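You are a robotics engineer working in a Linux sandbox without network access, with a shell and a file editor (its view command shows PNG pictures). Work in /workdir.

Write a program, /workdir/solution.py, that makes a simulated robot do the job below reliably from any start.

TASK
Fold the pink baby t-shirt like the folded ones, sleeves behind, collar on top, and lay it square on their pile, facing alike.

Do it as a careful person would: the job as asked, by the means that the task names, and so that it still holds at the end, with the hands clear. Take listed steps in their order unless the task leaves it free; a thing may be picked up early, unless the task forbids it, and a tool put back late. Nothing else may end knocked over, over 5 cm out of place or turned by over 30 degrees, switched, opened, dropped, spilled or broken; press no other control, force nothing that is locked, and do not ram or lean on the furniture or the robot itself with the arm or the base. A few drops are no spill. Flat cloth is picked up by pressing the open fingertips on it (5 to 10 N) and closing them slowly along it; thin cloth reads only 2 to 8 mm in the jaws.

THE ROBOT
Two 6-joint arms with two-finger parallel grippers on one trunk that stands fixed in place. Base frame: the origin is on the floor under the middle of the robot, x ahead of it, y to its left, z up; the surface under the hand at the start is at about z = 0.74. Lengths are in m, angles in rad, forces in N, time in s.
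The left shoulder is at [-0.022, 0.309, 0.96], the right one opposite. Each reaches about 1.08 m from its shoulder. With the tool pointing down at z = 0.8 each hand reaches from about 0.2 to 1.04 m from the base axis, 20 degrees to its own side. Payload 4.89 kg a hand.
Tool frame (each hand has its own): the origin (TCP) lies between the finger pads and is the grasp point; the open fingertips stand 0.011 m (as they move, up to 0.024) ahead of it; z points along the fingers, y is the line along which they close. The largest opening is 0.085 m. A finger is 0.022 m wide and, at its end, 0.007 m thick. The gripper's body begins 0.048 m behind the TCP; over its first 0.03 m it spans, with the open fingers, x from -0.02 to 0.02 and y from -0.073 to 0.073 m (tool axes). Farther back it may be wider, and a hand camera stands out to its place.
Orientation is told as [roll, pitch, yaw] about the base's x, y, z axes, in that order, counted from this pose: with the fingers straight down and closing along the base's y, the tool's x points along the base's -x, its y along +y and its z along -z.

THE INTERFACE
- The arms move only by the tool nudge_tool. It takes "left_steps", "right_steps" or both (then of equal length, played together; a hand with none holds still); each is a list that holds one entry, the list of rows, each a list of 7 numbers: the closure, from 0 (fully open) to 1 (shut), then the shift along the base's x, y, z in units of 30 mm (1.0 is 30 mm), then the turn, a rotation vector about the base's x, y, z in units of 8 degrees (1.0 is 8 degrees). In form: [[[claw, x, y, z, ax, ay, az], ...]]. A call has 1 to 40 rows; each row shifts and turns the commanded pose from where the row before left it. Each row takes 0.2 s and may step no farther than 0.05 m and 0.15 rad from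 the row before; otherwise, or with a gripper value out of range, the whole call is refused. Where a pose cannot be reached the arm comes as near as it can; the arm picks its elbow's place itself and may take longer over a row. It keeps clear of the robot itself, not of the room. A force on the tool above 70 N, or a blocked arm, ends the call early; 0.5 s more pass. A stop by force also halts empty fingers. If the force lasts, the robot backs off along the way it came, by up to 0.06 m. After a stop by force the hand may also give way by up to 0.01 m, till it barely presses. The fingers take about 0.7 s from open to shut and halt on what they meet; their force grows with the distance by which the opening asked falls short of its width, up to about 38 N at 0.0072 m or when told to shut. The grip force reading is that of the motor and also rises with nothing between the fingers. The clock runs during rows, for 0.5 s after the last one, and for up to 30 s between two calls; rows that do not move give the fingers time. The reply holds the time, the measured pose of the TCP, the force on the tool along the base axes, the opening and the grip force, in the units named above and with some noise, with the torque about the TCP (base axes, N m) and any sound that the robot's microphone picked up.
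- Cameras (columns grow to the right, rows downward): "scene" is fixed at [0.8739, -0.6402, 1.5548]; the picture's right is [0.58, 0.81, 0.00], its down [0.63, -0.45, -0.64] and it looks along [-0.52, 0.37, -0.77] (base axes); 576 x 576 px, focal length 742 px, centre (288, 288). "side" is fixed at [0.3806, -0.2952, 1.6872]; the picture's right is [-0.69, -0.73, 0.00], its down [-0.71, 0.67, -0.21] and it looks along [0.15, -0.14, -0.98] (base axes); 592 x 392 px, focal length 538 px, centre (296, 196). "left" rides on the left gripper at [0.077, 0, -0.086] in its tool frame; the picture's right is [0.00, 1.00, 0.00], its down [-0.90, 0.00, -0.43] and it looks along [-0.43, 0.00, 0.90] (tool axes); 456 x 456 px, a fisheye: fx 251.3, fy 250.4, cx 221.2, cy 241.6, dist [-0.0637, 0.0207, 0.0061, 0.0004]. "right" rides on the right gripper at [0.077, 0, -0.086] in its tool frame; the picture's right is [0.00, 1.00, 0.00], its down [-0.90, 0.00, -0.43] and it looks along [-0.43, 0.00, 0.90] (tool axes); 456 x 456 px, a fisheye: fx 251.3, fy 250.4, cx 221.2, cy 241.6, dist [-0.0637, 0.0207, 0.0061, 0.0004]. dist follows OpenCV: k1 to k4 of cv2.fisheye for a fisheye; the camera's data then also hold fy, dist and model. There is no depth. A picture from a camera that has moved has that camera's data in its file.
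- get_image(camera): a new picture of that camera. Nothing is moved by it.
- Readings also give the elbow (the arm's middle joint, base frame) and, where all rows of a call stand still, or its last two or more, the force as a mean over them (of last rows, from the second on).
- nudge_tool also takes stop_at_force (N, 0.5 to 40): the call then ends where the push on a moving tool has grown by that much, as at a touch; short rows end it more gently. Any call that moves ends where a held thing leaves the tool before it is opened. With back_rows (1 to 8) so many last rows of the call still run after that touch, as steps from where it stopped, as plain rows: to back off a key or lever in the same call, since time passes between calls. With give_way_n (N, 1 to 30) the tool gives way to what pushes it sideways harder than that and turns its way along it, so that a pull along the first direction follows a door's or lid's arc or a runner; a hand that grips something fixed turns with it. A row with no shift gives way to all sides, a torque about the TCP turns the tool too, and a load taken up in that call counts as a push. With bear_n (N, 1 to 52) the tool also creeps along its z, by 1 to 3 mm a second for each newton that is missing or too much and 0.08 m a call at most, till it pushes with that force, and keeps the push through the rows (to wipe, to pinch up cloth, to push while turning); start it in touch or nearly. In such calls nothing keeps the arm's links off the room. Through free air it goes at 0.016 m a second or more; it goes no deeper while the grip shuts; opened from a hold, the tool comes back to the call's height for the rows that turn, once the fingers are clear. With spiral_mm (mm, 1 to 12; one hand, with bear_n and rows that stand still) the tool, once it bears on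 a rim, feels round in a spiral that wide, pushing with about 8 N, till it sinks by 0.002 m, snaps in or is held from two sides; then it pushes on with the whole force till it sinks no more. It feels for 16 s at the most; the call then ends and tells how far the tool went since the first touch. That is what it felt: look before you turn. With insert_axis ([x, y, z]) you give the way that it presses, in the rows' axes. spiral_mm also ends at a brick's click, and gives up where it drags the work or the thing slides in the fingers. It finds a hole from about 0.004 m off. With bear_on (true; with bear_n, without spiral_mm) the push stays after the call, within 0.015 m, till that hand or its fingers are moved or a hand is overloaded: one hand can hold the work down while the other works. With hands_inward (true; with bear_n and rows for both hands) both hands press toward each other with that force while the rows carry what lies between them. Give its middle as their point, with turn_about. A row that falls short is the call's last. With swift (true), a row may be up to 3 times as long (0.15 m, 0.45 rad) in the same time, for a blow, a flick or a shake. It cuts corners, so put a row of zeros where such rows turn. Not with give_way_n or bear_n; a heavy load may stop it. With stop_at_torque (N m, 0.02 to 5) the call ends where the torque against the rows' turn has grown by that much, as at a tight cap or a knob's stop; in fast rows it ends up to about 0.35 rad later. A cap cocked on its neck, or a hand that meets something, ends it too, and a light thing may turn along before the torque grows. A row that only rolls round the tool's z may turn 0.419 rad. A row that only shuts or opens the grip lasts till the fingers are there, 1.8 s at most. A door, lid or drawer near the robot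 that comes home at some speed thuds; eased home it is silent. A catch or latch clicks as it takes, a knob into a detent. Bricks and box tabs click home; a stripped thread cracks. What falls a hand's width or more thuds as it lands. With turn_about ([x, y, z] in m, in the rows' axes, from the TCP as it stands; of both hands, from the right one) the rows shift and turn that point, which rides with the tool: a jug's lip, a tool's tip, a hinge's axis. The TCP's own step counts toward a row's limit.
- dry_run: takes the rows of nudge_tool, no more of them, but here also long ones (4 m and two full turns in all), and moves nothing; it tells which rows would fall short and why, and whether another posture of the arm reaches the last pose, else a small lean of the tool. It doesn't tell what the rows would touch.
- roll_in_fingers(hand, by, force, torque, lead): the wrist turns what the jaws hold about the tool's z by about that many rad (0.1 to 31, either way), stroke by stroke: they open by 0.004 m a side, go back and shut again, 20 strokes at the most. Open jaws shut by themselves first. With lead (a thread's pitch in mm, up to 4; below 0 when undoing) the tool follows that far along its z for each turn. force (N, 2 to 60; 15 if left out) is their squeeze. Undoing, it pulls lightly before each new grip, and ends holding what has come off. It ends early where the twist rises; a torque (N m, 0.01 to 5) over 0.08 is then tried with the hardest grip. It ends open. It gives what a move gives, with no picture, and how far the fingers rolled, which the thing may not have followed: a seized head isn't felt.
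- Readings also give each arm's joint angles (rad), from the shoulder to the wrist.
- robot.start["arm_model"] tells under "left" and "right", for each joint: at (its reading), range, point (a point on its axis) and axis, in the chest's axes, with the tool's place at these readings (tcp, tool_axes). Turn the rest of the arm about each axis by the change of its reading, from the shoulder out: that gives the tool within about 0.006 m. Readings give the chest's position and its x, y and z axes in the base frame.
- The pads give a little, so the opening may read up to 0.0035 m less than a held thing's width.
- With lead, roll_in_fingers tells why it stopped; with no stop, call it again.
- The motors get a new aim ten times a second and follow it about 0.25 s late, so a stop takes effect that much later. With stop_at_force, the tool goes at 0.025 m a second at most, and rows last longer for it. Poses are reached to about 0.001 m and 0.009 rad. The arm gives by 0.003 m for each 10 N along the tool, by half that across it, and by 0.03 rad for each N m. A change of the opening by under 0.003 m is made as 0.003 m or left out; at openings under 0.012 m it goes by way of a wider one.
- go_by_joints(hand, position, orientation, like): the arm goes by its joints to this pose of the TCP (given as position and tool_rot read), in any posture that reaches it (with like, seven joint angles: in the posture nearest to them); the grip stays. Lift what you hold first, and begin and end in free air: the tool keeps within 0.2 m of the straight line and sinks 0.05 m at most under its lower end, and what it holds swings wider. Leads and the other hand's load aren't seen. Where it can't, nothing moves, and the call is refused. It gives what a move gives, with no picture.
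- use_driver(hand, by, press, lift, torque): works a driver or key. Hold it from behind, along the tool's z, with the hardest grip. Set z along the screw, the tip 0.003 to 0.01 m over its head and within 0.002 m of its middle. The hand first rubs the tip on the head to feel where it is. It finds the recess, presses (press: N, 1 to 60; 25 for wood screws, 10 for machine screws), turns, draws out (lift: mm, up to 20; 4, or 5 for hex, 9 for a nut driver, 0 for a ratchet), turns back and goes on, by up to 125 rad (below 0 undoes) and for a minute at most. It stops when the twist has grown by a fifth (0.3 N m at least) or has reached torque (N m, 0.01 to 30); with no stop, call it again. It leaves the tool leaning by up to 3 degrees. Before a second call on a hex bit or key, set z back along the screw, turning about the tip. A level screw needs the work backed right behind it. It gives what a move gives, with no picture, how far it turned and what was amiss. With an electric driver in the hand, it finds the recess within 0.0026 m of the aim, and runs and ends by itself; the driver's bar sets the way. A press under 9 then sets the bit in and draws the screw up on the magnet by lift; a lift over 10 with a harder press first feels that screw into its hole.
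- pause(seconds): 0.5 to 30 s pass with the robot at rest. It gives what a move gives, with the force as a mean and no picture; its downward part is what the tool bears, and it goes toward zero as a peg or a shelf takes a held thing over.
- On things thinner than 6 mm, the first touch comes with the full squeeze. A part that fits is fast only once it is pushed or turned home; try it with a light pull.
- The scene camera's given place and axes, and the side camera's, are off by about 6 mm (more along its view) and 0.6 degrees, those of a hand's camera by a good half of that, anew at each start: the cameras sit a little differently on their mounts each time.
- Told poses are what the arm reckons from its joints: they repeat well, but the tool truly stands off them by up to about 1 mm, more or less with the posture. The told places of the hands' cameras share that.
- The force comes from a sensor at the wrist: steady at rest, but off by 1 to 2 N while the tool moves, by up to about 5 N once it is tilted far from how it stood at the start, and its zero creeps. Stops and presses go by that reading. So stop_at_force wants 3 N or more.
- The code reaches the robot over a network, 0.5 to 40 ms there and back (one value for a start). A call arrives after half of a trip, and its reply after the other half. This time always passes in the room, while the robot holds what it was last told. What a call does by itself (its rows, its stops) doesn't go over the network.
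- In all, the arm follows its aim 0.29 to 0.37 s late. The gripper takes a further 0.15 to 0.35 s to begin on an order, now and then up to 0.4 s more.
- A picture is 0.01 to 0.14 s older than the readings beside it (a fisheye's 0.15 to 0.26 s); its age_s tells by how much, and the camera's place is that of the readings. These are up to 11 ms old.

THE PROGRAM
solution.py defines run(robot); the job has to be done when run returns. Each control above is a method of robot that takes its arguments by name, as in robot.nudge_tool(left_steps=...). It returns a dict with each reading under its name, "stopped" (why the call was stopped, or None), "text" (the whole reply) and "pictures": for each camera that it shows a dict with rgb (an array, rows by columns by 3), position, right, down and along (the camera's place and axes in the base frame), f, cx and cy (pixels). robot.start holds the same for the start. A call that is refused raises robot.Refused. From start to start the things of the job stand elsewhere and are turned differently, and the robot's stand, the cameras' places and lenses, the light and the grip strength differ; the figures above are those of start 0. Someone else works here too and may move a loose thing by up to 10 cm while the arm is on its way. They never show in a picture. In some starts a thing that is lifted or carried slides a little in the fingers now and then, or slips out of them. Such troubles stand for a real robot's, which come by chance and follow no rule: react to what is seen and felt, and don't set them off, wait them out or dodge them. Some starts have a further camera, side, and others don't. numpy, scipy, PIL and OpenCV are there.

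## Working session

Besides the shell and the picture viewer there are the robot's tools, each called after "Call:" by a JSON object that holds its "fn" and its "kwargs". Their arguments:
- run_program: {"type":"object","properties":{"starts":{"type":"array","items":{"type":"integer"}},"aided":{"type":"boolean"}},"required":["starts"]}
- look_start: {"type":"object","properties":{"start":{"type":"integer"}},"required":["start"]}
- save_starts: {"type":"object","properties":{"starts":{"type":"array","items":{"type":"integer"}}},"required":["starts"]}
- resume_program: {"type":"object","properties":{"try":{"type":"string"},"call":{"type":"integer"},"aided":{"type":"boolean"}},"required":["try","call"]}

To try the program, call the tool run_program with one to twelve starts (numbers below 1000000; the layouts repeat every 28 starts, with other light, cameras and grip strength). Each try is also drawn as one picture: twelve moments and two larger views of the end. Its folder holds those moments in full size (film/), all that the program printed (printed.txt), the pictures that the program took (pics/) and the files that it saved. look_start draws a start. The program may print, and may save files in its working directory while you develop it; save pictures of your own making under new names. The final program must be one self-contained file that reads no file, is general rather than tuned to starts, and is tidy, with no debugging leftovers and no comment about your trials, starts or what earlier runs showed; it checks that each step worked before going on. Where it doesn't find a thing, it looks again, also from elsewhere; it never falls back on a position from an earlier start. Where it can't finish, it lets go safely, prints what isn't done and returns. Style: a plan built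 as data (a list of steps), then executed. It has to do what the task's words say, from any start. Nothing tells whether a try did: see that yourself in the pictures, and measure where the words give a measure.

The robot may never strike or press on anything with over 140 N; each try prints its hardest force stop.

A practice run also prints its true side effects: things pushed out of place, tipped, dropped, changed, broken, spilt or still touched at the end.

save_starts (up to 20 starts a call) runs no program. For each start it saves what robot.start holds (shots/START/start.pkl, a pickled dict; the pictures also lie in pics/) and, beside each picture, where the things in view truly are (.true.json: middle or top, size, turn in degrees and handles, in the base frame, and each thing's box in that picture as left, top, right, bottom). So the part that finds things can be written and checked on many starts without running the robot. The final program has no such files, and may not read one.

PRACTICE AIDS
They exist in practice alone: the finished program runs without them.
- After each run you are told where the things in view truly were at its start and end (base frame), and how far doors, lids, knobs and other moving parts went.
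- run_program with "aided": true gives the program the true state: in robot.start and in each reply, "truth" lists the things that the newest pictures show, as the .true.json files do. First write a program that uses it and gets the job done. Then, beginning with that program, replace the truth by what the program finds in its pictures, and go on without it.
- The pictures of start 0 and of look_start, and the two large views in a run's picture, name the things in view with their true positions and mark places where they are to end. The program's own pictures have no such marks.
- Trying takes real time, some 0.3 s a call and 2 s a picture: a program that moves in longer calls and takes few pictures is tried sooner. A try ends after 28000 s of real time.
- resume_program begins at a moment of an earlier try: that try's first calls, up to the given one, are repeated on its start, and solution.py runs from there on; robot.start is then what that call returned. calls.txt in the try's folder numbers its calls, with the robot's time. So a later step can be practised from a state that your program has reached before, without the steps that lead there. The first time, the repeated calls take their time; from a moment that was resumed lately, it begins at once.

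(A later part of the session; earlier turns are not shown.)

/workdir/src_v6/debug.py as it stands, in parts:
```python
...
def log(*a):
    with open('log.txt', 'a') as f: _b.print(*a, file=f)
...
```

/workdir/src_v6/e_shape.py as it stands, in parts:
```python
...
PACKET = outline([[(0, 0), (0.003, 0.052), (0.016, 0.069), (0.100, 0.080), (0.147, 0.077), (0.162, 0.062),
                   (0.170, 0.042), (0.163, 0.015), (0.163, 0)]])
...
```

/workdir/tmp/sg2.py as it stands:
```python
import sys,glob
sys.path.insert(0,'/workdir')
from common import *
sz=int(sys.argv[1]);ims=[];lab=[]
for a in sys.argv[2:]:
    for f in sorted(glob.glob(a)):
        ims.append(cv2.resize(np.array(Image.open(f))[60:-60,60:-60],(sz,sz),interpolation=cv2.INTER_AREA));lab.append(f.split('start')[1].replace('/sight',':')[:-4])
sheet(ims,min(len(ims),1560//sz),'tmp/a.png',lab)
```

Call:
{"fn": "run_program", "kwargs": {"starts": [112,114,116,123,126,127,128,129,130,131,137,138]}}

```text
start 112: the program ran to its end; ended at 170 s after 67 calls; force stops 0; side effects: none; picture: runs/044_start112/film.png
truly, at the start (base frame, m): pink baby t-shirt middle [0.663, -0.352, 0.76], its own corners (two of the hem, then the upper outer ends) [[0.597, -0.389, 0.741], [0.647, -0.428, 0.744], [0.704, -0.456, 0.741], [0.597, -0.271, 0.743]], the middle of its top edge [0.692, -0.365, 0.741], 28% lying open; folded baby t-shirt middle [0.608, -0.139, 0.79], turned -92.0 degrees; folded baby t-shirt middle [0.609, -0.148, 0.77], turned -91.0 degrees; folded baby t-shirt middle [0.615, -0.144, 0.75], turned -94.0 degrees
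truly, at the end (base frame, m): pink baby t-shirt middle [0.602, -0.144, 0.813], its own corners (two of the hem, then the upper outer ends) [[0.662, -0.133, 0.802], [0.672, -0.17, 0.802], [0.624, -0.117, 0.801], [0.614, -0.161, 0.813]], the middle of its top edge [0.693, -0.146, 0.802], 29% lying open; white shipping carton back bottom flap middle [0.534, 0.45, 0.75], turned to 0.0 degrees (shut 90.0, open 0.0); white shipping carton right bottom flap middle [0.538, 0.42, 0.744], turned to -0.0 degrees (shut 90.0, open 0.0); white shipping carton back wall middle [0.62, 0.45, 0.75], turned to 178.0 degrees (shut 90.0, open 0.0); white shipping carton right wall middle [0.62, 0.42, 0.744], turned to 2.0 degrees (shut 90.0, open 0.0); white shipping carton left bottom flap middle [0.538, 0.62, 0.747], turned to 0.0 degrees (shut 90.0, open 0.0); white shipping carton left wall middle [0.62, 0.62, 0.747], turned to 2.0 degrees (shut 90.0, open 0.0); white shipping carton back top flap middle [0.705, 0.45, 0.75], turned to 0.0 degrees (shut 90.0, open 0.0); red tape gun middle [0.639, 0.214, 0.769], turned 10.0 degrees; folded baby t-shirt middle [0.607, -0.139, 0.79], turned -92.0 degrees
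truly, parts that move: white shipping carton back bottom flap turns from 90 (shut) to 0 (open) degrees: 0 at the start, 0 to 0 on the way, 0 at the end; white shipping carton right bottom flap turns from 90 (shut) to 0 (open) degrees: -0 at the start, -0 to -0 on the way, -0 at the end; white shipping carton back wall turns from 90 (shut) to 0 (open) degrees: 178 at the start, 178 to 178 on the way, 178 at the end; white shipping carton right wall turns from 90 (shut) to 0 (open) degrees: 2 at the start, 2 to 2 on the way, 2 at the end; white shipping carton front bottom flap turns from 90 (shut) to 0 (open) degrees: 0 at the start, 0 to 0 on the way, 0 at the end; white shipping carton left bottom flap turns from 90 (shut) to 0 (open) degrees: 0 at the start, 0 to 0 on the way, 0 at the end; white shipping carton left wall turns from 90 (shut) to 0 (open) degrees: 2 at the start, 2 to 2 on the way, 2 at the end; white shipping carton back top flap turns from 90 (shut) to 0 (open) degrees: 0 at the start, 0 to 0 on the way, 0 at the end

start 114: the program ran to its end; ended at 176 s after 67 calls; force stops 0; side effects: none; picture: runs/044_start114/film.png
truly, at the start (base frame, m): pink baby t-shirt middle [0.621, -0.142, 0.76], its own corners (two of the hem, then the upper outer ends) [[0.583, -0.208, 0.741], [0.647, -0.215, 0.744], [0.71, -0.21, 0.741], [0.523, -0.106, 0.743]], the middle of its top edge [0.653, -0.138, 0.741], 28% lying open; folded baby t-shirt middle [0.714, 0.207, 0.79], turned -107.0 degrees; folded baby t-shirt middle [0.713, 0.191, 0.77], turned -105.0 degrees; folded baby t-shirt middle [0.719, 0.195, 0.75], turned -108.0 degrees
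truly, at the end (base frame, m): pink baby t-shirt middle [0.71, 0.21, 0.812], its own corners (two of the hem, then the upper outer ends) [[0.779, 0.206, 0.802], [0.771, 0.162, 0.801], [0.73, 0.22, 0.808], [0.722, 0.174, 0.801]], the middle of its top edge [0.796, 0.183, 0.802], 30% lying open; red tape gun middle [0.589, 0.464, 0.769], turned 10.0 degrees; white shipping carton right bottom flap middle [0.488, 0.67, 0.744], turned to -0.0 degrees (shut 90.0, open 0.0); white shipping carton back bottom flap middle [0.484, 0.7, 0.75], turned to 0.0 degrees (shut 90.0, open 0.0); white shipping carton right wall middle [0.57, 0.67, 0.744], turned to 2.0 degrees (shut 90.0, open 0.0)
truly, parts that move: white shipping carton right bottom flap turns from 90 (shut) to 0 (open) degrees: -0 at the start, -0 to -0 on the way, -0 at the end; white shipping carton back bottom flap turns from 90 (shut) to 0 (open) degrees: 0 at the start, 0 to 0 on the way, 0 at the end; white shipping carton right wall turns from 90 (shut) to 0 (open) degrees: 2 at the start, 2 to 2 on the way, 2 at the end; white shipping carton right top flap turns from 90 (shut) to 0 (open) degrees: -0 at the start, -0 to -0 on the way, -0 at the end

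start 116: the program ran to its end; ended at 175 s after 67 calls; force stops 0; side effects: none; picture: runs/044_start116/film.png
truly, at the start (base frame, m): pink baby t-shirt middle [0.628, -0.402, 0.76], its own corners (two of the hem, then the upper outer ends) [[0.576, -0.457, 0.741], [0.636, -0.479, 0.744], [0.698, -0.489, 0.741], [0.541, -0.344, 0.743]], the middle of its top edge [0.66, -0.406, 0.741], 28% lying open; folded baby t-shirt middle [0.741, -0.119, 0.79], turned -94.0 degrees; folded baby t-shirt middle [0.743, -0.129, 0.77], turned -93.0 degrees; folded baby t-shirt middle [0.748, -0.125, 0.75], turned -95.0 degrees; red tape gun middle [0.639, 0.214, 0.769], turned 10.0 degrees
truly, at the end (base frame, m): pink baby t-shirt middle [0.734, -0.112, 0.812], its own corners (two of the hem, then the upper outer ends) [[0.786, -0.111, 0.802], [0.789, -0.152, 0.814], [0.768, -0.11, 0.808], [0.748, -0.137, 0.801]], the middle of its top edge [0.83, -0.117, 0.801], 31% lying open; white shipping carton back bottom flap middle [0.534, 0.45, 0.75], turned to 0.0 degrees (shut 90.0, open 0.0); white shipping carton right bottom flap middle [0.538, 0.42, 0.744], turned to -0.0 degrees (shut 90.0, open 0.0); white shipping carton back wall middle [0.62, 0.45, 0.75], turned to 178.0 degrees (shut 90.0, open 0.0); white shipping carton right wall middle [0.62, 0.42, 0.744], turned to 2.0 degrees (shut 90.0, open 0.0); white shipping carton left wall middle [0.62, 0.62, 0.747], turned to 2.0 degrees (shut 90.0, open 0.0); white shipping carton back top flap middle [0.705, 0.45, 0.75], turned to 0.0 degrees (shut 90.0, open 0.0); red tape gun middle [0.639, 0.214, 0.769], turned 10.0 degrees
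truly, parts that move: white shipping carton back bottom flap turns from 90 (shut) to 0 (open) degrees: 0 at the start, 0 to 0 on the way, 0 at the end; white shipping carton right bottom flap turns from 90 (shut) to 0 (open) degrees: -0 at the start, -0 to -0 on the way, -0 at the end; white shipping carton back wall turns from 90 (shut) to 0 (open) degrees: 178 at the start, 178 to 178 on the way, 178 at the end; white shipping carton right wall turns from 90 (shut) to 0 (open) degrees: 2 at the start, 2 to 2 on the way, 2 at the end; white shipping carton front bottom flap turns from 90 (shut) to 0 (open) degrees: 0 at the start, 0 to 0 on the way, 0 at the end; white shipping carton left bottom flap turns from 90 (shut) to 0 (open) degrees: 0 at the start, 0 to 0 on the way, 0 at the end; white shipping carton left wall turns from 90 (shut) to 0 (open) degrees: 2 at the start, 2 to 2 on the way, 2 at the end; white shipping carton back top flap turns from 90 (shut) to 0 (open) degrees: 0 at the start, 0 to 0 on the way, 0 at the end

start 123: the program ran to its end; ended at 166 s after 67 calls; force stops 0; side effects: none; picture: runs/044_start123/film.png
truly, at the start (base frame, m): pink baby t-shirt middle [0.758, -0.114, 0.76], its own corners (two of the hem, then the upper outer ends) [[0.688, -0.143, 0.741], [0.733, -0.188, 0.744], [0.787, -0.222, 0.741], [0.702, -0.026, 0.743]], the middle of its top edge [0.786, -0.131, 0.741], 28% lying open; folded baby t-shirt middle [0.854, 0.266, 0.79], turned -66.0 degrees; folded baby t-shirt middle [0.858, 0.263, 0.77], turned -65.0 degrees
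truly, at the end (base frame, m): pink baby t-shirt middle [0.846, 0.262, 0.812], its own corners (two of the hem, then the upper outer ends) [[0.893, 0.284, 0.802], [0.913, 0.233, 0.813], [0.85, 0.286, 0.811], [0.868, 0.242, 0.802]], the middle of its top edge [0.932, 0.298, 0.802], 30% lying open
truly, parts that move: white shipping carton right wall turns from 90 (shut) to 0 (open) degrees: 2 at the start, 2 to 2 on the way, 2 at the end

start 126: the program ran to its end; ended at 174 s after 67 calls; force stops 0; side effects: none; picture: runs/044_start126/film.png
truly, at the start (base frame, m): pink baby t-shirt middle [0.721, -0.369, 0.76], its own corners (two of the hem, then the upper outer ends) [[0.659, -0.413, 0.741], [0.713, -0.446, 0.744], [0.773, -0.468, 0.741], [0.647, -0.295, 0.743]], the middle of its top edge [0.752, -0.379, 0.741], 28% lying open; folded baby t-shirt middle [0.648, -0.103, 0.79], turned -118.0 degrees; folded baby t-shirt middle [0.645, -0.114, 0.77], turned -117.0 degrees; folded baby t-shirt middle [0.653, -0.11, 0.75], turned -120.0 degrees; red tape gun middle [0.689, 0.164, 0.769], turned 10.0 degrees
truly, at the end (base frame, m): pink baby t-shirt middle [0.641, -0.103, 0.814], its own corners (two of the hem, then the upper outer ends) [[0.709, -0.113, 0.802], [0.686, -0.142, 0.809], [0.66, -0.087, 0.801], [0.649, -0.134, 0.816]], the middle of its top edge [0.716, -0.156, 0.802], 28% lying open; white shipping carton back bottom flap middle [0.584, 0.4, 0.75], turned to 0.0 degrees (shut 90.0, open 0.0); white shipping carton right bottom flap middle [0.588, 0.37, 0.744], turned to -0.0 degrees (shut 90.0, open 0.0); white shipping carton front bottom flap middle [0.584, 0.54, 0.741], turned to 0.0 degrees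 (shut 90.0, open 0.0); white shipping carton left bottom flap middle [0.588, 0.57, 0.747], turned to 0.0 degrees (shut 90.0, open 0.0); white shipping carton back wall middle [0.67, 0.4, 0.75], turned to 178.0 degrees (shut 90.0, open 0.0); white shipping carton right wall middle [0.67, 0.37, 0.744], turned to 2.0 degrees (shut 90.0, open 0.0); white shipping carton left wall middle [0.67, 0.57, 0.747], turned to 2.0 degrees (shut 90.0, open 0.0)
truly, parts that move: white shipping carton back bottom flap turns from 90 (shut) to 0 (open) degrees: 0 at the start, 0 to 0 on the way, 0 at the end; white shipping carton right bottom flap turns from 90 (shut) to 0 (open) degrees: -0 at the start, -0 to -0 on the way, -0 at the end; white shipping carton front bottom flap turns from 90 (shut) to 0 (open) degrees: 0 at the start, 0 to 0 on the way, 0 at the end; white shipping carton left bottom flap turns from 90 (shut) to 0 (open) degrees: 0 at the start, 0 to 0 on the way, 0 at the end; white shipping carton back wall turns from 90 (shut) to 0 (open) degrees: 178 at the start, 178 to 178 on the way, 178 at the end; white shipping carton right wall turns from 90 (shut) to 0 (open) degrees: 2 at the start, 2 to 2 on the way, 2 at the end; white shipping carton left wall turns from 90 (shut) to 0 (open) degrees: 2 at the start, 2 to 2 on the way, 2 at the end; white shipping carton back top flap turns from 90 (shut) to 0 (open) degrees: 0 at the start, 0 to 0 on the way, 0 at the end

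start 127: the program ran to its end; ended at 184 s after 67 calls; force stops 0; side effects: none; picture: runs/044_start127/film.png
truly, at the start (base frame, m): pink baby t-shirt middle [0.698, -0.369, 0.76], its own corners (two of the hem, then the upper outer ends) [[0.633, -0.408, 0.741], [0.685, -0.445, 0.744], [0.743, -0.471, 0.741], [0.629, -0.29, 0.743]], the middle of its top edge [0.728, -0.381, 0.741], 28% lying open; folded baby t-shirt middle [0.588, -0.041, 0.79], turned -103.0 degrees; folded baby t-shirt middle [0.588, -0.057, 0.77], turned -102.0 degrees; folded baby t-shirt middle [0.594, -0.052, 0.75], turned -104.0 degrees
truly, at the end (base frame, m): pink baby t-shirt middle [0.576, -0.043, 0.814], its own corners (two of the hem, then the upper outer ends) [[0.635, -0.036, 0.804], [0.613, -0.063, 0.804], [0.585, -0.019, 0.801], [0.6, -0.068, 0.821]], the middle of its top edge [0.666, -0.071, 0.802], 30% lying open; white shipping carton back bottom flap middle [0.534, 0.5, 0.75], turned to 0.0 degrees (shut 90.0, open 0.0); white shipping carton right bottom flap middle [0.538, 0.47, 0.744], turned to -0.0 degrees (shut 90.0, open 0.0); white shipping carton right wall middle [0.62, 0.47, 0.744], turned to 2.0 degrees (shut 90.0, open 0.0); white shipping carton back wall middle [0.62, 0.5, 0.75], turned to 178.0 degrees (shut 90.0, open 0.0); red tape gun middle [0.639, 0.264, 0.769], turned 10.0 degrees; white shipping carton right top flap middle [0.702, 0.47, 0.744], turned to -0.0 degrees (shut 90.0, open 0.0); white shipping carton back top flap middle [0.705, 0.5, 0.75], turned to 0.0 degrees (shut 90.0, open 0.0)
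truly, parts that move: white shipping carton back bottom flap turns from 90 (shut) to 0 (open) degrees: 0 at the start, 0 to 0 on the way, 0 at the end; white shipping carton right bottom flap turns from 90 (shut) to 0 (open) degrees: -0 at the start, -0 to -0 on the way, -0 at the end; white shipping carton right wall turns from 90 (shut) to 0 (open) degrees: 2 at the start, 2 to 2 on the way, 2 at the end; white shipping carton back wall turns from 90 (shut) to 0 (open) degrees: 178 at the start, 178 to 178 on the way, 178 at the end; white shipping carton front bottom flap turns from 90 (shut) to 0 (open) degrees: 0 at the start, 0 to 0 on the way, 0 at the end; white shipping carton left bottom flap turns from 90 (shut) to 0 (open) degrees: 0 at the start, 0 to 0 on the way, 0 at the end; white shipping carton back top flap turns from 90 (shut) to 0 (open) degrees: 0 at the start, 0 to 0 on the way, 0 at the end; white shipping carton right top flap turns from 90 (shut) to 0 (open) degrees: -0 at the start, -0 to -0 on the way, -0 at the end

start 128: the program ran to its end; ended at 169 s after 67 calls; force stops 0; side effects: none; picture: runs/044_start128/film.png
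truly, at the start (base frame, m): pink baby t-shirt middle [0.732, -0.203, 0.76], its own corners (two of the hem, then the upper outer ends) [[0.703, -0.273, 0.741], [0.767, -0.273, 0.744], [0.829, -0.259, 0.741], [0.631, -0.18, 0.743]], the middle of its top edge [0.764, -0.195, 0.741], 28% lying open; folded baby t-shirt middle [0.773, 0.126, 0.79], turned -72.0 degrees; folded baby t-shirt middle [0.778, 0.124, 0.77], turned -71.0 degrees; folded baby t-shirt middle [0.781, 0.132, 0.75], turned -73.0 degrees
truly, at the end (base frame, m): pink baby t-shirt middle [0.772, 0.122, 0.813], its own corners (two of the hem, then the upper outer ends) [[0.821, 0.158, 0.809], [0.828, 0.12, 0.805], [0.779, 0.148, 0.801], [0.801, 0.106, 0.816]], the middle of its top edge [0.862, 0.152, 0.799], 30% lying open; white shipping carton right bottom flap middle [0.638, 0.57, 0.744], turned to -0.0 degrees (shut 90.0, open 0.0); white shipping carton back bottom flap middle [0.634, 0.6, 0.75], turned to 0.0 degrees (shut 90.0, open 0.0)
truly, parts that move: white shipping carton right bottom flap turns from 90 (shut) to 0 (open) degrees: -0 at the start, -0 to -0 on the way, -0 at the end; white shipping carton back bottom flap turns from 90 (shut) to 0 (open) degrees: 0 at the start, 0 to 0 on the way, 0 at the end; white shipping carton back wall turns from 90 (shut) to 0 (open) degrees: 178 at the start, 178 to 178 on the way, 178 at the end

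start 129: the program ran to its end; ended at 168 s after 67 calls; force stops 0; side effects: none; picture: runs/044_start129/film.png
truly, at the start (base frame, m): pink baby t-shirt middle [0.627, -0.395, 0.76], its own corners (two of the hem, then the upper outer ends) [[0.58, -0.454, 0.741], [0.641, -0.471, 0.744], [0.705, -0.475, 0.741], [0.536, -0.345, 0.743]], the middle of its top edge [0.659, -0.396, 0.741], 28% lying open; folded baby t-shirt middle [0.605, -0.001, 0.79], turned -98.0 degrees; folded baby t-shirt middle [0.605, -0.014, 0.77], turned -97.0 degrees; folded baby t-shirt middle [0.611, -0.01, 0.75], turned -99.0 degrees; red tape gun middle [0.589, 0.214, 0.769], turned 10.0 degrees
truly, at the end (base frame, m): pink baby t-shirt middle [0.596, 0.003, 0.812], its own corners (two of the hem, then the upper outer ends) [[0.652, 0.001, 0.802], [0.637, -0.045, 0.814], [0.603, 0.013, 0.812], [0.619, -0.034, 0.801]], the middle of its top edge [0.688, -0.013, 0.802], 30% lying open; white shipping carton back bottom flap middle [0.484, 0.45, 0.75], turned to 0.0 degrees (shut 90.0, open 0.0); white shipping carton right bottom flap middle [0.488, 0.42, 0.744], turned to -0.0 degrees (shut 90.0, open 0.0); white shipping carton back wall middle [0.57, 0.45, 0.75], turned to 178.0 degrees (shut 90.0, open 0.0); white shipping carton right wall middle [0.57, 0.42, 0.744], turned to 2.0 degrees (shut 90.0, open 0.0); white shipping carton back top flap middle [0.655, 0.45, 0.75], turned to 0.0 degrees (shut 90.0, open 0.0); white shipping carton right top flap middle [0.652, 0.42, 0.744], turned to -0.0 degrees (shut 90.0, open 0.0); red tape gun middle [0.589, 0.214, 0.769], turned 10.0 degrees; white shipping carton left wall middle [0.57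, 0.62, 0.747], turned to 2.0 degrees (shut 90.0, open 0.0); white shipping carton left top flap middle [0.652, 0.62, 0.747], turned to 0.0 degrees (shut 90.0, open 0.0)
truly, parts that move: white shipping carton back bottom flap turns from 90 (shut) to 0 (open) degrees: 0 at the start, 0 to 0 on the way, 0 at the end; white shipping carton right bottom flap turns from 90 (shut) to 0 (open) degrees: -0 at the start, -0 to -0 on the way, -0 at the end; white shipping carton back wall turns from 90 (shut) to 0 (open) degrees: 178 at the start, 178 to 178 on the way, 178 at the end; white shipping carton right wall turns from 90 (shut) to 0 (open) degrees: 2 at the start, 2 to 2 on the way, 2 at the end; white shipping carton back top flap turns from 90 (shut) to 0 (open) degrees: 0 at the start, 0 to 0 on the way, 0 at the end; white shipping carton right top flap turns from 90 (shut) to 0 (open) degrees: -0 at the start, -0 to -0 on the way, -0 at the end; white shipping carton left wall turns from 90 (shut) to 0 (open) degrees: 2 at the start, 2 to 2 on the way, 2 at the end; white shipping carton front top flap turns from 90 (shut) to 0 (open) degrees: 0 at the start, 0 to 0 on the way, 0 at the end

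start 130: the program ran to its end; ended at 184 s after 77 calls; force stops 0; side effects: none; picture: runs/044_start130/film.png
truly, at the start (base frame, m): pink baby t-shirt middle [0.747, -0.421, 0.76], its own corners (two of the hem, then the upper outer ends) [[0.687, -0.468, 0.741], [0.743, -0.499, 0.744], [0.804, -0.517, 0.741], [0.67, -0.351, 0.743]], the middle of its top edge [0.778, -0.43, 0.741], 28% lying open
truly, at the end (base frame, m): pink baby t-shirt middle [0.796, -0.02, 0.813], its own corners (two of the hem, then the upper outer ends) [[0.862, 0.027, 0.802], [0.873, -0.026, 0.802], [0.797, 0.001, 0.801], [0.796, 0.008, 0.82]], the middle of its top edge [0.883, -0.005, 0.804], 30% lying open; white shipping carton back bottom flap middle [0.634, 0.45, 0.75], turned to 0.0 degrees (shut 90.0, open 0.0); white shipping carton right bottom flap middle [0.638, 0.42, 0.744], turned to -0.0 degrees (shut 90.0, open 0.0); white shipping carton front bottom flap middle [0.634, 0.59, 0.741], turned to 0.0 degrees (shut 90.0, open 0.0); white shipping carton left bottom flap middle [0.638, 0.62, 0.747], turned to 0.0 degrees (shut 90.0, open 0.0); white shipping carton back wall middle [0.72, 0.45, 0.75], turned to 178.0 degrees (shut 90.0, open 0.0); white shipping carton right wall middle [0.72, 0.42, 0.744], turned to 2.0 degrees (shut 90.0, open 0.0)
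truly, parts that move: white shipping carton left bottom flap turns from 90 (shut) to 0 (open) degrees: 0 at the start, 0 to 0 on the way, 0 at the end; white shipping carton front bottom flap turns from 90 (shut) to 0 (open) degrees: 0 at the start, 0 to 0 on the way, 0 at the end; white shipping carton left wall turns from 90 (shut) to 0 (open) degrees: 2 at the start, 2 to 2 on the way, 2 at the end; white shipping carton back bottom flap turns from 90 (shut) to 0 (open) degrees: 0 at the start, 0 to 0 on the way, 0 at the end; white shipping carton right bottom flap turns from 90 (shut) to 0 (open) degrees: -0 at the start, -0 to -0 on the way, -0 at the end; white shipping carton back wall turns from 90 (shut) to 0 (open) degrees: 178 at the start, 178 to 178 on the way, 178 at the end; white shipping carton right wall turns from 90 (shut) to 0 (open) degrees: 2 at the start, 2 to 2 on the way, 2 at the end; white shipping carton right top flap turns from 90 (shut) to 0 (open) degrees: -0 at the start, -0 to -0 on the way, -0 at the end

start 131: the program ran to its end; ended at 164 s after 67 calls; force stops 0; side effects: none; picture: runs/044_start131/film.png
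truly, at the start (base frame, m): pink baby t-shirt middle [0.746, -0.344, 0.76], its own corners (two of the hem, then the upper outer ends) [[0.72, -0.415, 0.741], [0.783, -0.412, 0.744], [0.845, -0.396, 0.741], [0.644, -0.325, 0.743]], the middle of its top edge [0.777, -0.335, 0.741], 28% lying open; folded baby t-shirt middle [0.667, -0.047, 0.79], turned -126.0 degrees; folded baby t-shirt middle [0.663, -0.054, 0.77], turned -125.0 degrees; folded baby t-shirt middle [0.67, -0.051, 0.75], turned -127.0 degrees; red tape gun middle [0.689, 0.214, 0.769], turned 10.0 degrees
truly, at the end (base frame, m): pink baby t-shirt middle [0.661, -0.051, 0.813], its own corners (two of the hem, then the upper outer ends) [[0.737, -0.069, 0.802], [0.704, -0.1, 0.802], [0.681, -0.039, 0.801], [0.66, -0.073, 0.809]], the middle of its top edge [0.728, -0.106, 0.802], 29% lying open; white shipping carton back bottom flap middle [0.584, 0.45, 0.75], turned to 0.0 degrees (shut 90.0, open 0.0); white shipping carton right bottom flap middle [0.588, 0.42, 0.744], turned to -0.0 degrees (shut 90.0, open 0.0); white shipping carton front bottom flap middle [0.584, 0.59, 0.741], turned to 0.0 degrees (shut 90.0, open 0.0); white shipping carton back wall middle [0.67, 0.45, 0.75], turned to 178.0 degrees (shut 90.0, open 0.0); white shipping carton right wall middle [0.67, 0.42, 0.744], turned to 2.0 degrees (shut 90.0, open 0.0); white shipping carton left bottom flap middle [0.588, 0.62, 0.747], turned to 0.0 degrees (shut 90.0, open 0.0)
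truly, parts that move: white shipping carton back bottom flap turns from 90 (shut) to 0 (open) degrees: 0 at the start, 0 to 0 on the way, 0 at the end; white shipping carton right bottom flap turns from 90 (shut) to 0 (open) degrees: -0 at the start, -0 to -0 on the way, -0 at the end; white shipping carton front bottom flap turns from 90 (shut) to 0 (open) degrees: 0 at the start, 0 to 0 on the way, 0 at the end; white shipping carton back wall turns from 90 (shut) to 0 (open) degrees: 178 at the start, 178 to 178 on the way, 178 at the end; white shipping carton right wall turns from 90 (shut) to 0 (open) degrees: 2 at the start, 2 to 2 on the way, 2 at the end; white shipping carton left bottom flap turns from 90 (shut) to 0 (open) degrees: 0 at the start, 0 to 0 on the way, 0 at the end; white shipping carton back top flap turns from 90 (shut) to 0 (open) degrees: 0 at the start, 0 to 0 on the way, 0 at the end

start 137: the program ran to its end; ended at 452 s after 157 calls; force stops 0; side effects: none; picture: runs/044_start137/film.png
truly, at the start (base frame, m): pink baby t-shirt middle [0.788, -0.324, 0.76], its own corners (two of the hem, then the upper outer ends) [[0.733, -0.376, 0.741], [0.791, -0.402, 0.744], [0.853, -0.415, 0.741], [0.705, -0.261, 0.743]], the middle of its top edge [0.82, -0.33, 0.741], 28% lying open; folded baby t-shirt middle [0.838, 0.004, 0.79], turned -95.0 degrees; folded baby t-shirt middle [0.839, -0.007, 0.77], turned -94.0 degrees; folded baby t-shirt middle [0.844, -0.003, 0.75], turned -96.0 degrees; red tape gun middle [0.739, 0.314, 0.769], turned 10.0 degrees
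truly, at the end (base frame, m): pink baby t-shirt middle [0.828, 0.008, 0.811], its own corners (two of the hem, then the upper outer ends) [[0.911, 0.017, 0.802], [0.905, -0.046, 0.802], [0.854, 0.039, 0.809], [0.824, 0.0, 0.802]], the middle of its top edge [0.905, -0.007, 0.807], 32% lying open; white shipping carton right bottom flap middle [0.638, 0.52, 0.744], turned to -0.0 degrees (shut 90.0, open 0.0); white shipping carton back bottom flap middle [0.634, 0.55, 0.75], turned to 0.0 degrees (shut 90.0, open 0.0)
truly, parts that move: white shipping carton right bottom flap turns from 90 (shut) to 0 (open) degrees: -0 at the start, -0 to -0 on the way, -0 at the end; white shipping carton back bottom flap turns from 90 (shut) to 0 (open) degrees: 0 at the start, 0 to 0 on the way, 0 at the end; white shipping carton right wall turns from 90 (shut) to 0 (open) degrees: 2 at the start, 2 to 2 on the way, 2 at the end; white shipping carton right top flap turns from 90 (shut) to 0 (open) degrees: -0 at the start, -0 to -0 on the way, -0 at the end; white shipping carton back wall turns from 90 (shut) to 0 (open) degrees: 178 at the start, 178 to 178 on the way, 178 at the end; white shipping carton back top flap turns from 90 (shut) to 0 (open) degrees: 0 at the start, 0 to 0 on the way, 0 at the end

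start 138: the program ran to its end; ended at 170 s after 67 calls; force stops 0; side effects: none; picture: runs/044_start138/film.png
truly, at the start (base frame, m): pink baby t-shirt middle [0.655, -0.113, 0.76], its own corners (two of the hem, then the upper outer ends) [[0.592, -0.154, 0.741], [0.645, -0.189, 0.744], [0.704, -0.213, 0.741], [0.584, -0.036, 0.743]], the middle of its top edge [0.685, -0.123, 0.741], 28% lying open; folded baby t-shirt middle [0.733, 0.244, 0.79], turned -125.0 degrees; folded baby t-shirt middle [0.728, 0.237, 0.77], turned -124.0 degrees; folded baby t-shirt middle [0.736, 0.24, 0.75], turned -126.0 degrees; red tape gun middle [0.639, 0.514, 0.769], turned 10.0 degrees
truly, at the end (base frame, m): pink baby t-shirt middle [0.731, 0.25, 0.812], its own corners (two of the hem, then the upper outer ends) [[0.799, 0.221, 0.802], [0.768, 0.194, 0.802], [0.738, 0.256, 0.814], [0.729, 0.213, 0.801]], the middle of its top edge [0.8, 0.195, 0.802], 30% lying open; red tape gun middle [0.639, 0.514, 0.769], turned 10.0 degrees
truly, parts that move: white shipping carton right bottom flap turns from 90 (shut) to 0 (open) degrees: -0 at the start, -0 to -0 on the way, -0 at the end; white shipping carton right wall turns from 90 (shut) to 0 (open) degrees: 2 at the start, 2 to 2 on the way, 2 at the end; white shipping carton right top flap turns from 90 (shut) to 0 (open) degrees: -0 at the start, -0 to -0 on the way, -0 at the end; white shipping carton back bottom flap turns from 90 (shut) to 0 (open) degrees: 0 at the start, 0 to 0 on the way, 0 at the end; white shipping carton back wall turns from 90 (shut) to 0 (open) degrees: 178 at the start, 178 to 178 on the way, 178 at the end; white shipping carton back top flap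 turns from 90 (shut) to 0 (open) degrees: 0 at the start, 0 to 0 on the way, 0 at the end
```

```bash
cd /workdir; cat > seq.sh <<'E'
#!/bin/bash
for d in runs/$1_*; do echo $d $(grep -E "^ROUTE|^TROUBLE" $d/log.txt | sed -E 's/ROUTE (spread it by the cuffs).*/C/; s/ROUTE lay it flat.*/H/; s/ROUTE fold the lower.*/M/; s/ROUTE fold the sl.*/S/; s/ROUTE take.*/O/; s/ROUTE lay it out by any.*/A/; s/ROUTE lay it out.*/E/; s/ROUTE shake.*/F/; s/TROUBLE injected.*/!/; s/TROUBLE (.*)/[\1]/') $(grep -E "^PACKET|^TOPZ|PILE back" $d/log.txt); done
E
chmod +x seq.sh; ./seq.sh 044; python ends.py 044; cp tmp/a.png tmp/a1.png; cd tmp; python mkst.py 044_start137 044_start130
```

```text
runs/044_start112 C H M S PACKET [0.181 0.161] [[-0.001, 0.006], [0.007, -0.005]] fill 0.914 green 0.0000 [ 0.075 -0.002] TOPZ []
runs/044_start114 C H M S PACKET [0.178 0.162] [[-0.002, -0.002], [0.005, 0.004]] fill 0.908 green 0.0000 [ 0.074 -0.008] TOPZ []
runs/044_start116 C H M S PACKET [0.187 0.171] [[0.005, -0.002], [0.008, 0.012]] fill 0.928 green 0.0000 [0.073 0.007] TOPZ []
runs/044_start123 C H M S PACKET [0.178 0.167] [[0.0, 0.001], [0.003, 0.006]] fill 0.898 green 0.0000 [0.076 0.002] TOPZ []
runs/044_start126 C H M S PACKET [0.179 0.158] [[-0.002, 0.003], [0.006, -0.006]] fill 0.896 green 0.0000 [ 0.073 -0.005] TOPZ []
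runs/044_start127 C H M S PACKET [0.185 0.164] [[0.005, 0.008], [0.005, -0.004]] fill 0.865 green 0.0000 [0.074 0. ] TOPZ []
runs/044_start128 C H M S PACKET [0.184 0.164] [[-0.0, 0.005], [0.009, -0.001]] fill 0.912 green 0.0000 [0.079 0.002] TOPZ []
runs/044_start129 C H M S PACKET [0.187 0.165] [[0.007, -0.0], [0.006, 0.005]] fill 0.918 green 0.0000 [0.071 0.006] TOPZ []
runs/044_start130 C H M S PACKET [0.18 0.172] [[0.005, 0.008], [0.0, 0.004]] fill 0.881 green 0.0000 [ 0.066 -0.003] TOPZ []
runs/044_start131 C H M S PACKET [0.183 0.165] [[0.002, 0.008], [0.007, -0.003]] fill 0.896 green 0.0000 [ 0.072 -0.008] TOPZ []
runs/044_start137 C H M F F A [a hand holds no cloth] F F [the shirt has been moved] A H M S PACKET [0.185 0.177] [[0.004, 0.004], [0.006, 0.013]] fill 0.884 green 0.0000 [ 0.054 -0.007] TOPZ []
runs/044_start138 C H M S PACKET [0.18 0.168] [[0.001, -0.001], [0.004, 0.009]] fill 0.912 green 0.0000 [0.073 0.005] TOPZ []Traceback (most recent call last):
  File "/workdir/ends.py", line 4, in <module>
    ds=[d for run in eval('['+sys.argv[1]+']') for d in sorted(glob.glob(f'runs/{run:03d}_start*'),key=lambda d:int(d.split('start')[1]))]
                     ~~~~^^^^^^^^^^^^^^^^^^^^^
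  File "<string>", line 1
    [044]
     ^
SyntaxError: leading zeros in decimal integer literals are not permitted; use an 0o prefix for octal integers
```

View /workdir/tmp/a1.png

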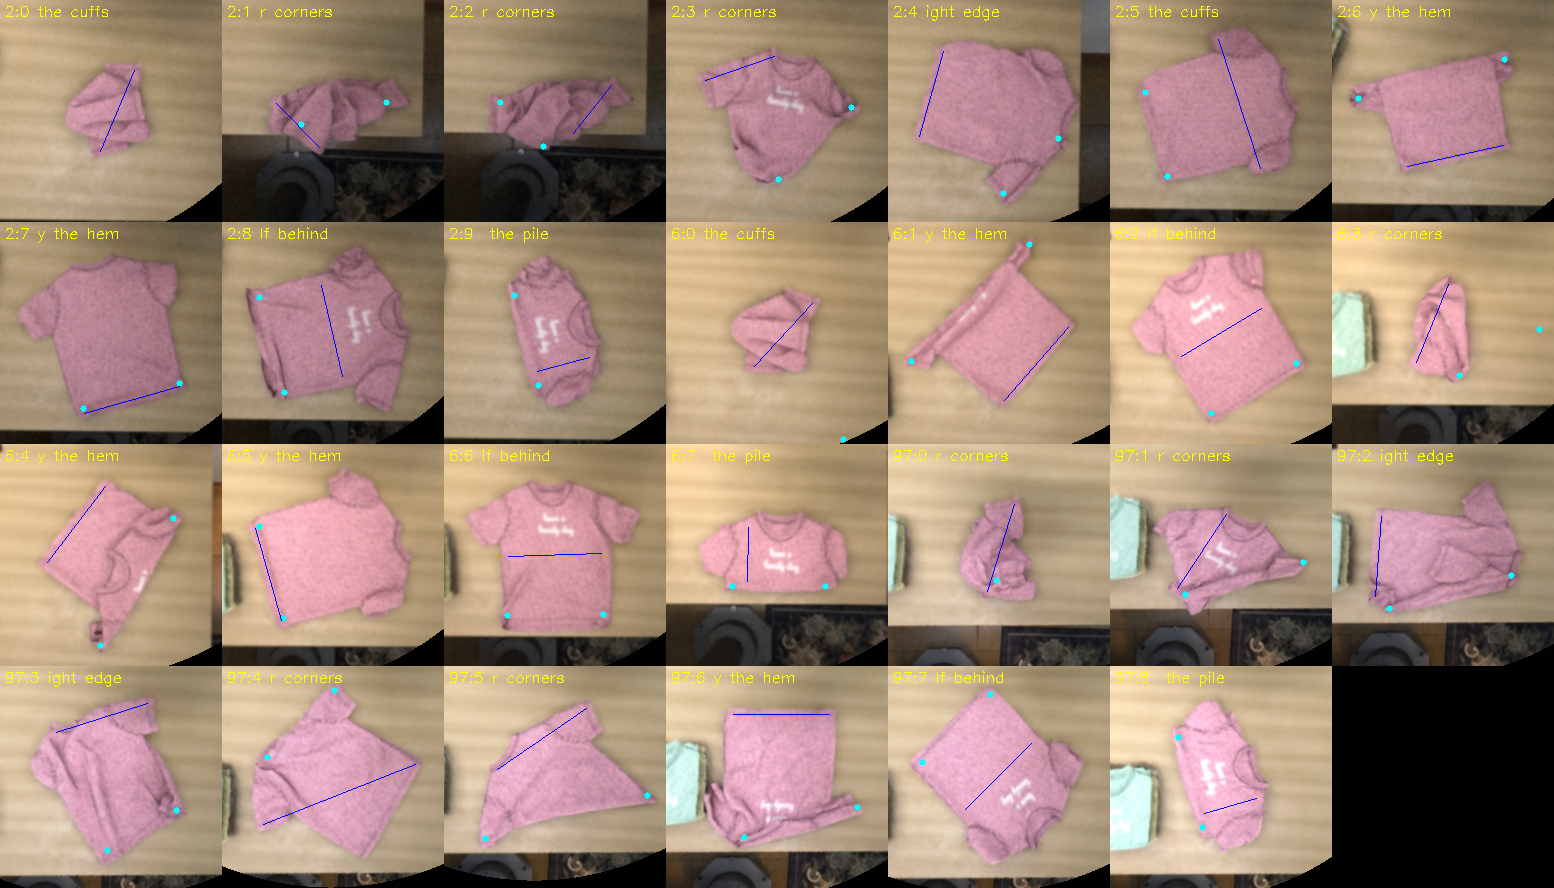

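View /workdir/tmp/a.png

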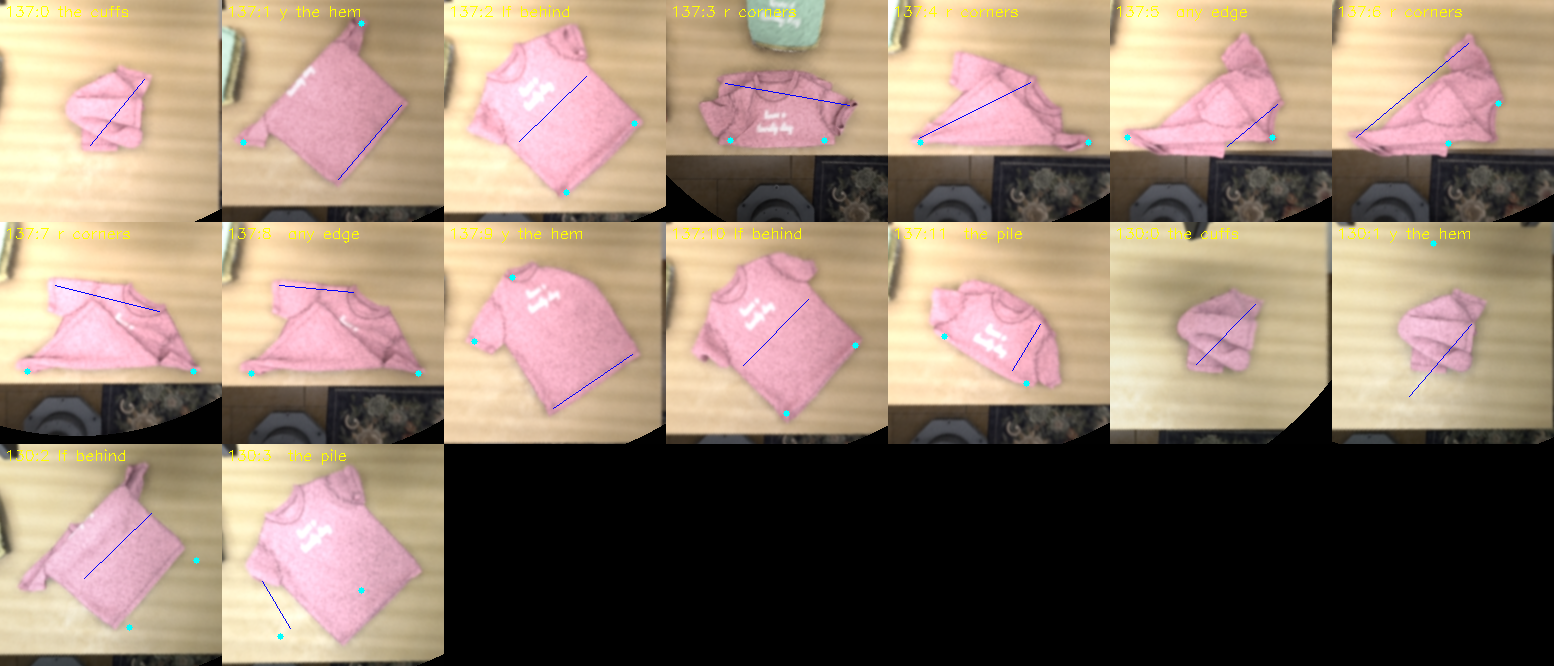

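```bash
cd /workdir; python ends.py 44; cp tmp/a.png tmp/a1.png; grep -E "^SIGHT|^ROUTE|^PILE|^TOP|hover" runs/044_start137/log.txt | cut -c1-220 | head -24;  grep -E "^SIGHT|^ROUTE|^PILE|^TOP" runs/044_start130/log.txt | cut -c1-220 | head -14; python tmp/sg2.py 480 'runs/044_start137/sight0[345].png'
```

```text
112 s -80 130 n -95 81 n@-.07 (-28, 8) @0 (-58, 46) @.04 (-71, 58)
114 s -127 130 n -119 130 n@-.07 (-73, 73) @0 (-94, 103) @.04 (-103, 119)
116 s -129 130 n -112 130 n@-.07 (-29, 89) @0 (-92, 118) @.04 (-100, 130)
123 s -129 130 n -129 130 n@-.07 (-77, 81) @0 (-98, 106) @.04 (-109, 119)
126 s -127 130 n -129 119 n@-.07 (-81, 67) @0 (-102, 87) @.04 (-113, 97)
127 s -129 130 n -129 130 n@-.07 (-77, 74) @0 (-109, 99) @.04 (-120, 112)
128 s -113 130 n -129 130 n@-.07 (-77, 66) @0 (-98, 94) @.04 (-110, 109)
129 s -115 130 n -128 130 n@-.07 (-72, 15) @0 (-96, 101) @.04 (-108, 115)
130 s -117 130 n -89 130 n@-.07 (-20, 84) @0 (-44, 111) @.04 (-58, 126)
131 s -108 130 n -108 130 n@-.07 (-78, 68) @0 (-95, 92) @.04 (-102, 105)
137 s -129 130 n -129 130 n@-.07 (-28, 89) @0 (-80, 114) @.04 (-113, 126)
138 s -109 130 n -129 130 n@-.07 (-73, 73) @0 (-96, 105) @.04 (-108, 121)
TOP 0.788 0.7999000479999839
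PILE [0.8386 0.0072] -5.3 0.7999000479999839 0.003644442561082542
SIGHT 1 centre [ 0.789 -0.325] area 0.0265 white 0.00012
ROUTE spread it by the cuffs: cost 0.59 pinch [[0.71, -0.278], [0.86, -0.4]] end [[0.674, -0.077], [0.94, -0.342]] lean pinch [18.  0.] max [33.  5.] end [0. 0.] gap 0.049
   hover left 0.0
   hover right 0.0
SIGHT 2 centre [ 0.745 -0.278] area 0.0637 white 0.00000 hem 6.6 (0.666 -0.371 50)
ROUTE lay it flat by the hem: cost 0.42 pinch [[0.591, -0.291], [0.758, -0.431]] end [[0.578, -0.334], [0.732, -0.488]] lean pinch [0. 0.] max [24. 28.] end [3. 0.] gap 0.025
   hover left 0.032
   hover right 0.0
SIGHT 3 centre [ 0.76  -0.309] area 0.0855 white 0.00506 hem 5.8 (0.644 -0.420 43) flat 11.4 (0.640 -0.424 44)
ROUTE fold the lower half behind: cost 1.60 pinch [[0.692, -0.228], [0.838, -0.379]] end [[0.554, 0.124], [0.554, -0.086]] lean pinch [2. 0.] max [14.  0.] end [0. 0.] gap 0.052
   hover left 0.0
   hover right 0.001
SIGHT 4 centre [0.619 0.019] area 0.0489 white 0.00161 hem 22.1 (0.706 0.023 -180) half 4.5 (0.540 0.023 -0)
PILE [0.8348 0.0014] -4.1 0.7999000479999839 0.00258809299551649
ROUTE shake it out by the far corners: cost -19.34 pinch [[0.682, 0.136], [0.631, -0.144]] end [[0.557, -0.099], [0.557, -0.475]] lean pinch [0. 0.] max [38.  9.] end [0. 0.] gap 0.139
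   hover left 0.0
   hover right 0.011
SIGHT 5 centre [ 0.629 -0.275] area 0.0489 white 0.00000 hem 21.5 (0.549 -0.285 -1)
SIGHT 6 centre [ 0.628 -0.275] area 0.0486 white 0.00000 hem 20.7 (0.548 -0.285 -0)
ROUTE shake it out by the far corners: cost -16.40 pinch [[0.565, -0.096], [0.691, -0.346]] end [[0.557, -0.099], [0.557, -0.475]] lean pinch [0. 0.] max [38.  9.] end [0. 0.] gap 0.134
   hover left 0.002
   hover right 0.0
TOP 0.786 0.7992999999999999
PILE [ 0.7981 -0.0186] 14.9 0.7992999999999999 0.003197540403867606
SIGHT 1 centre [ 0.738 -0.422] area 0.0262 white 0.00000
ROUTE spread it by the cuffs: cost 1.59 pinch [[0.665, -0.369], [0.801, -0.503]] end [[0.674, -0.137], [0.94, -0.402]] lean pinch [36.  0.] max [42.  0.] end [11.  0.] gap 0.037
SIGHT 2 centre [ 0.744 -0.335] area 0.0627 white 0.00005 hem 7.8 (0.667 -0.427 49)
ROUTE lay it flat by the hem: cost 0.65 pinch [[0.594, -0.347], [0.756, -0.486]] end [[0.58, -0.376], [0.731, -0.527]] lean pinch [9. 0.] max [28. 24.] end [11.  0.] gap 0.043
SIGHT 3 centre [ 0.764 -0.353] area 0.0877 white 0.00342 hem 5.7 (0.644 -0.467 44) flat 7.6 (0.642 -0.469 44)
ROUTE fold the lower half behind: cost 0.82 pinch [[0.692, -0.275], [0.837, -0.426]] end [[0.579, -0.236], [0.684, -0.418]] lean pinch [9. 0.] max [19.  0.] end [0. 0.] gap 0.045
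SIGHT 4 centre [ 0.69  -0.293] area 0.0480 white 0.00220 hem 19.4 (0.618 -0.337 31) half 5.0 (0.619 -0.335 31)
PILE [ 0.7981 -0.0185] 14.8 0.7992999999999999 0.0031598822555097285
ROUTE fold the sleeves behind, onto the pile: cost 0.64 pinch [[0.703, -0.195], [0.599, -0.257]] end [[0.841, 0.055], [0.724, 0.024]] lean pinch [ 5. 19.] max [46. 19.] end [ 9. 19.] gap 0.028
SIGHT 5 centre [ 0.794 -0.023] area 0.0272 white 0.00256
TOPZ []
```

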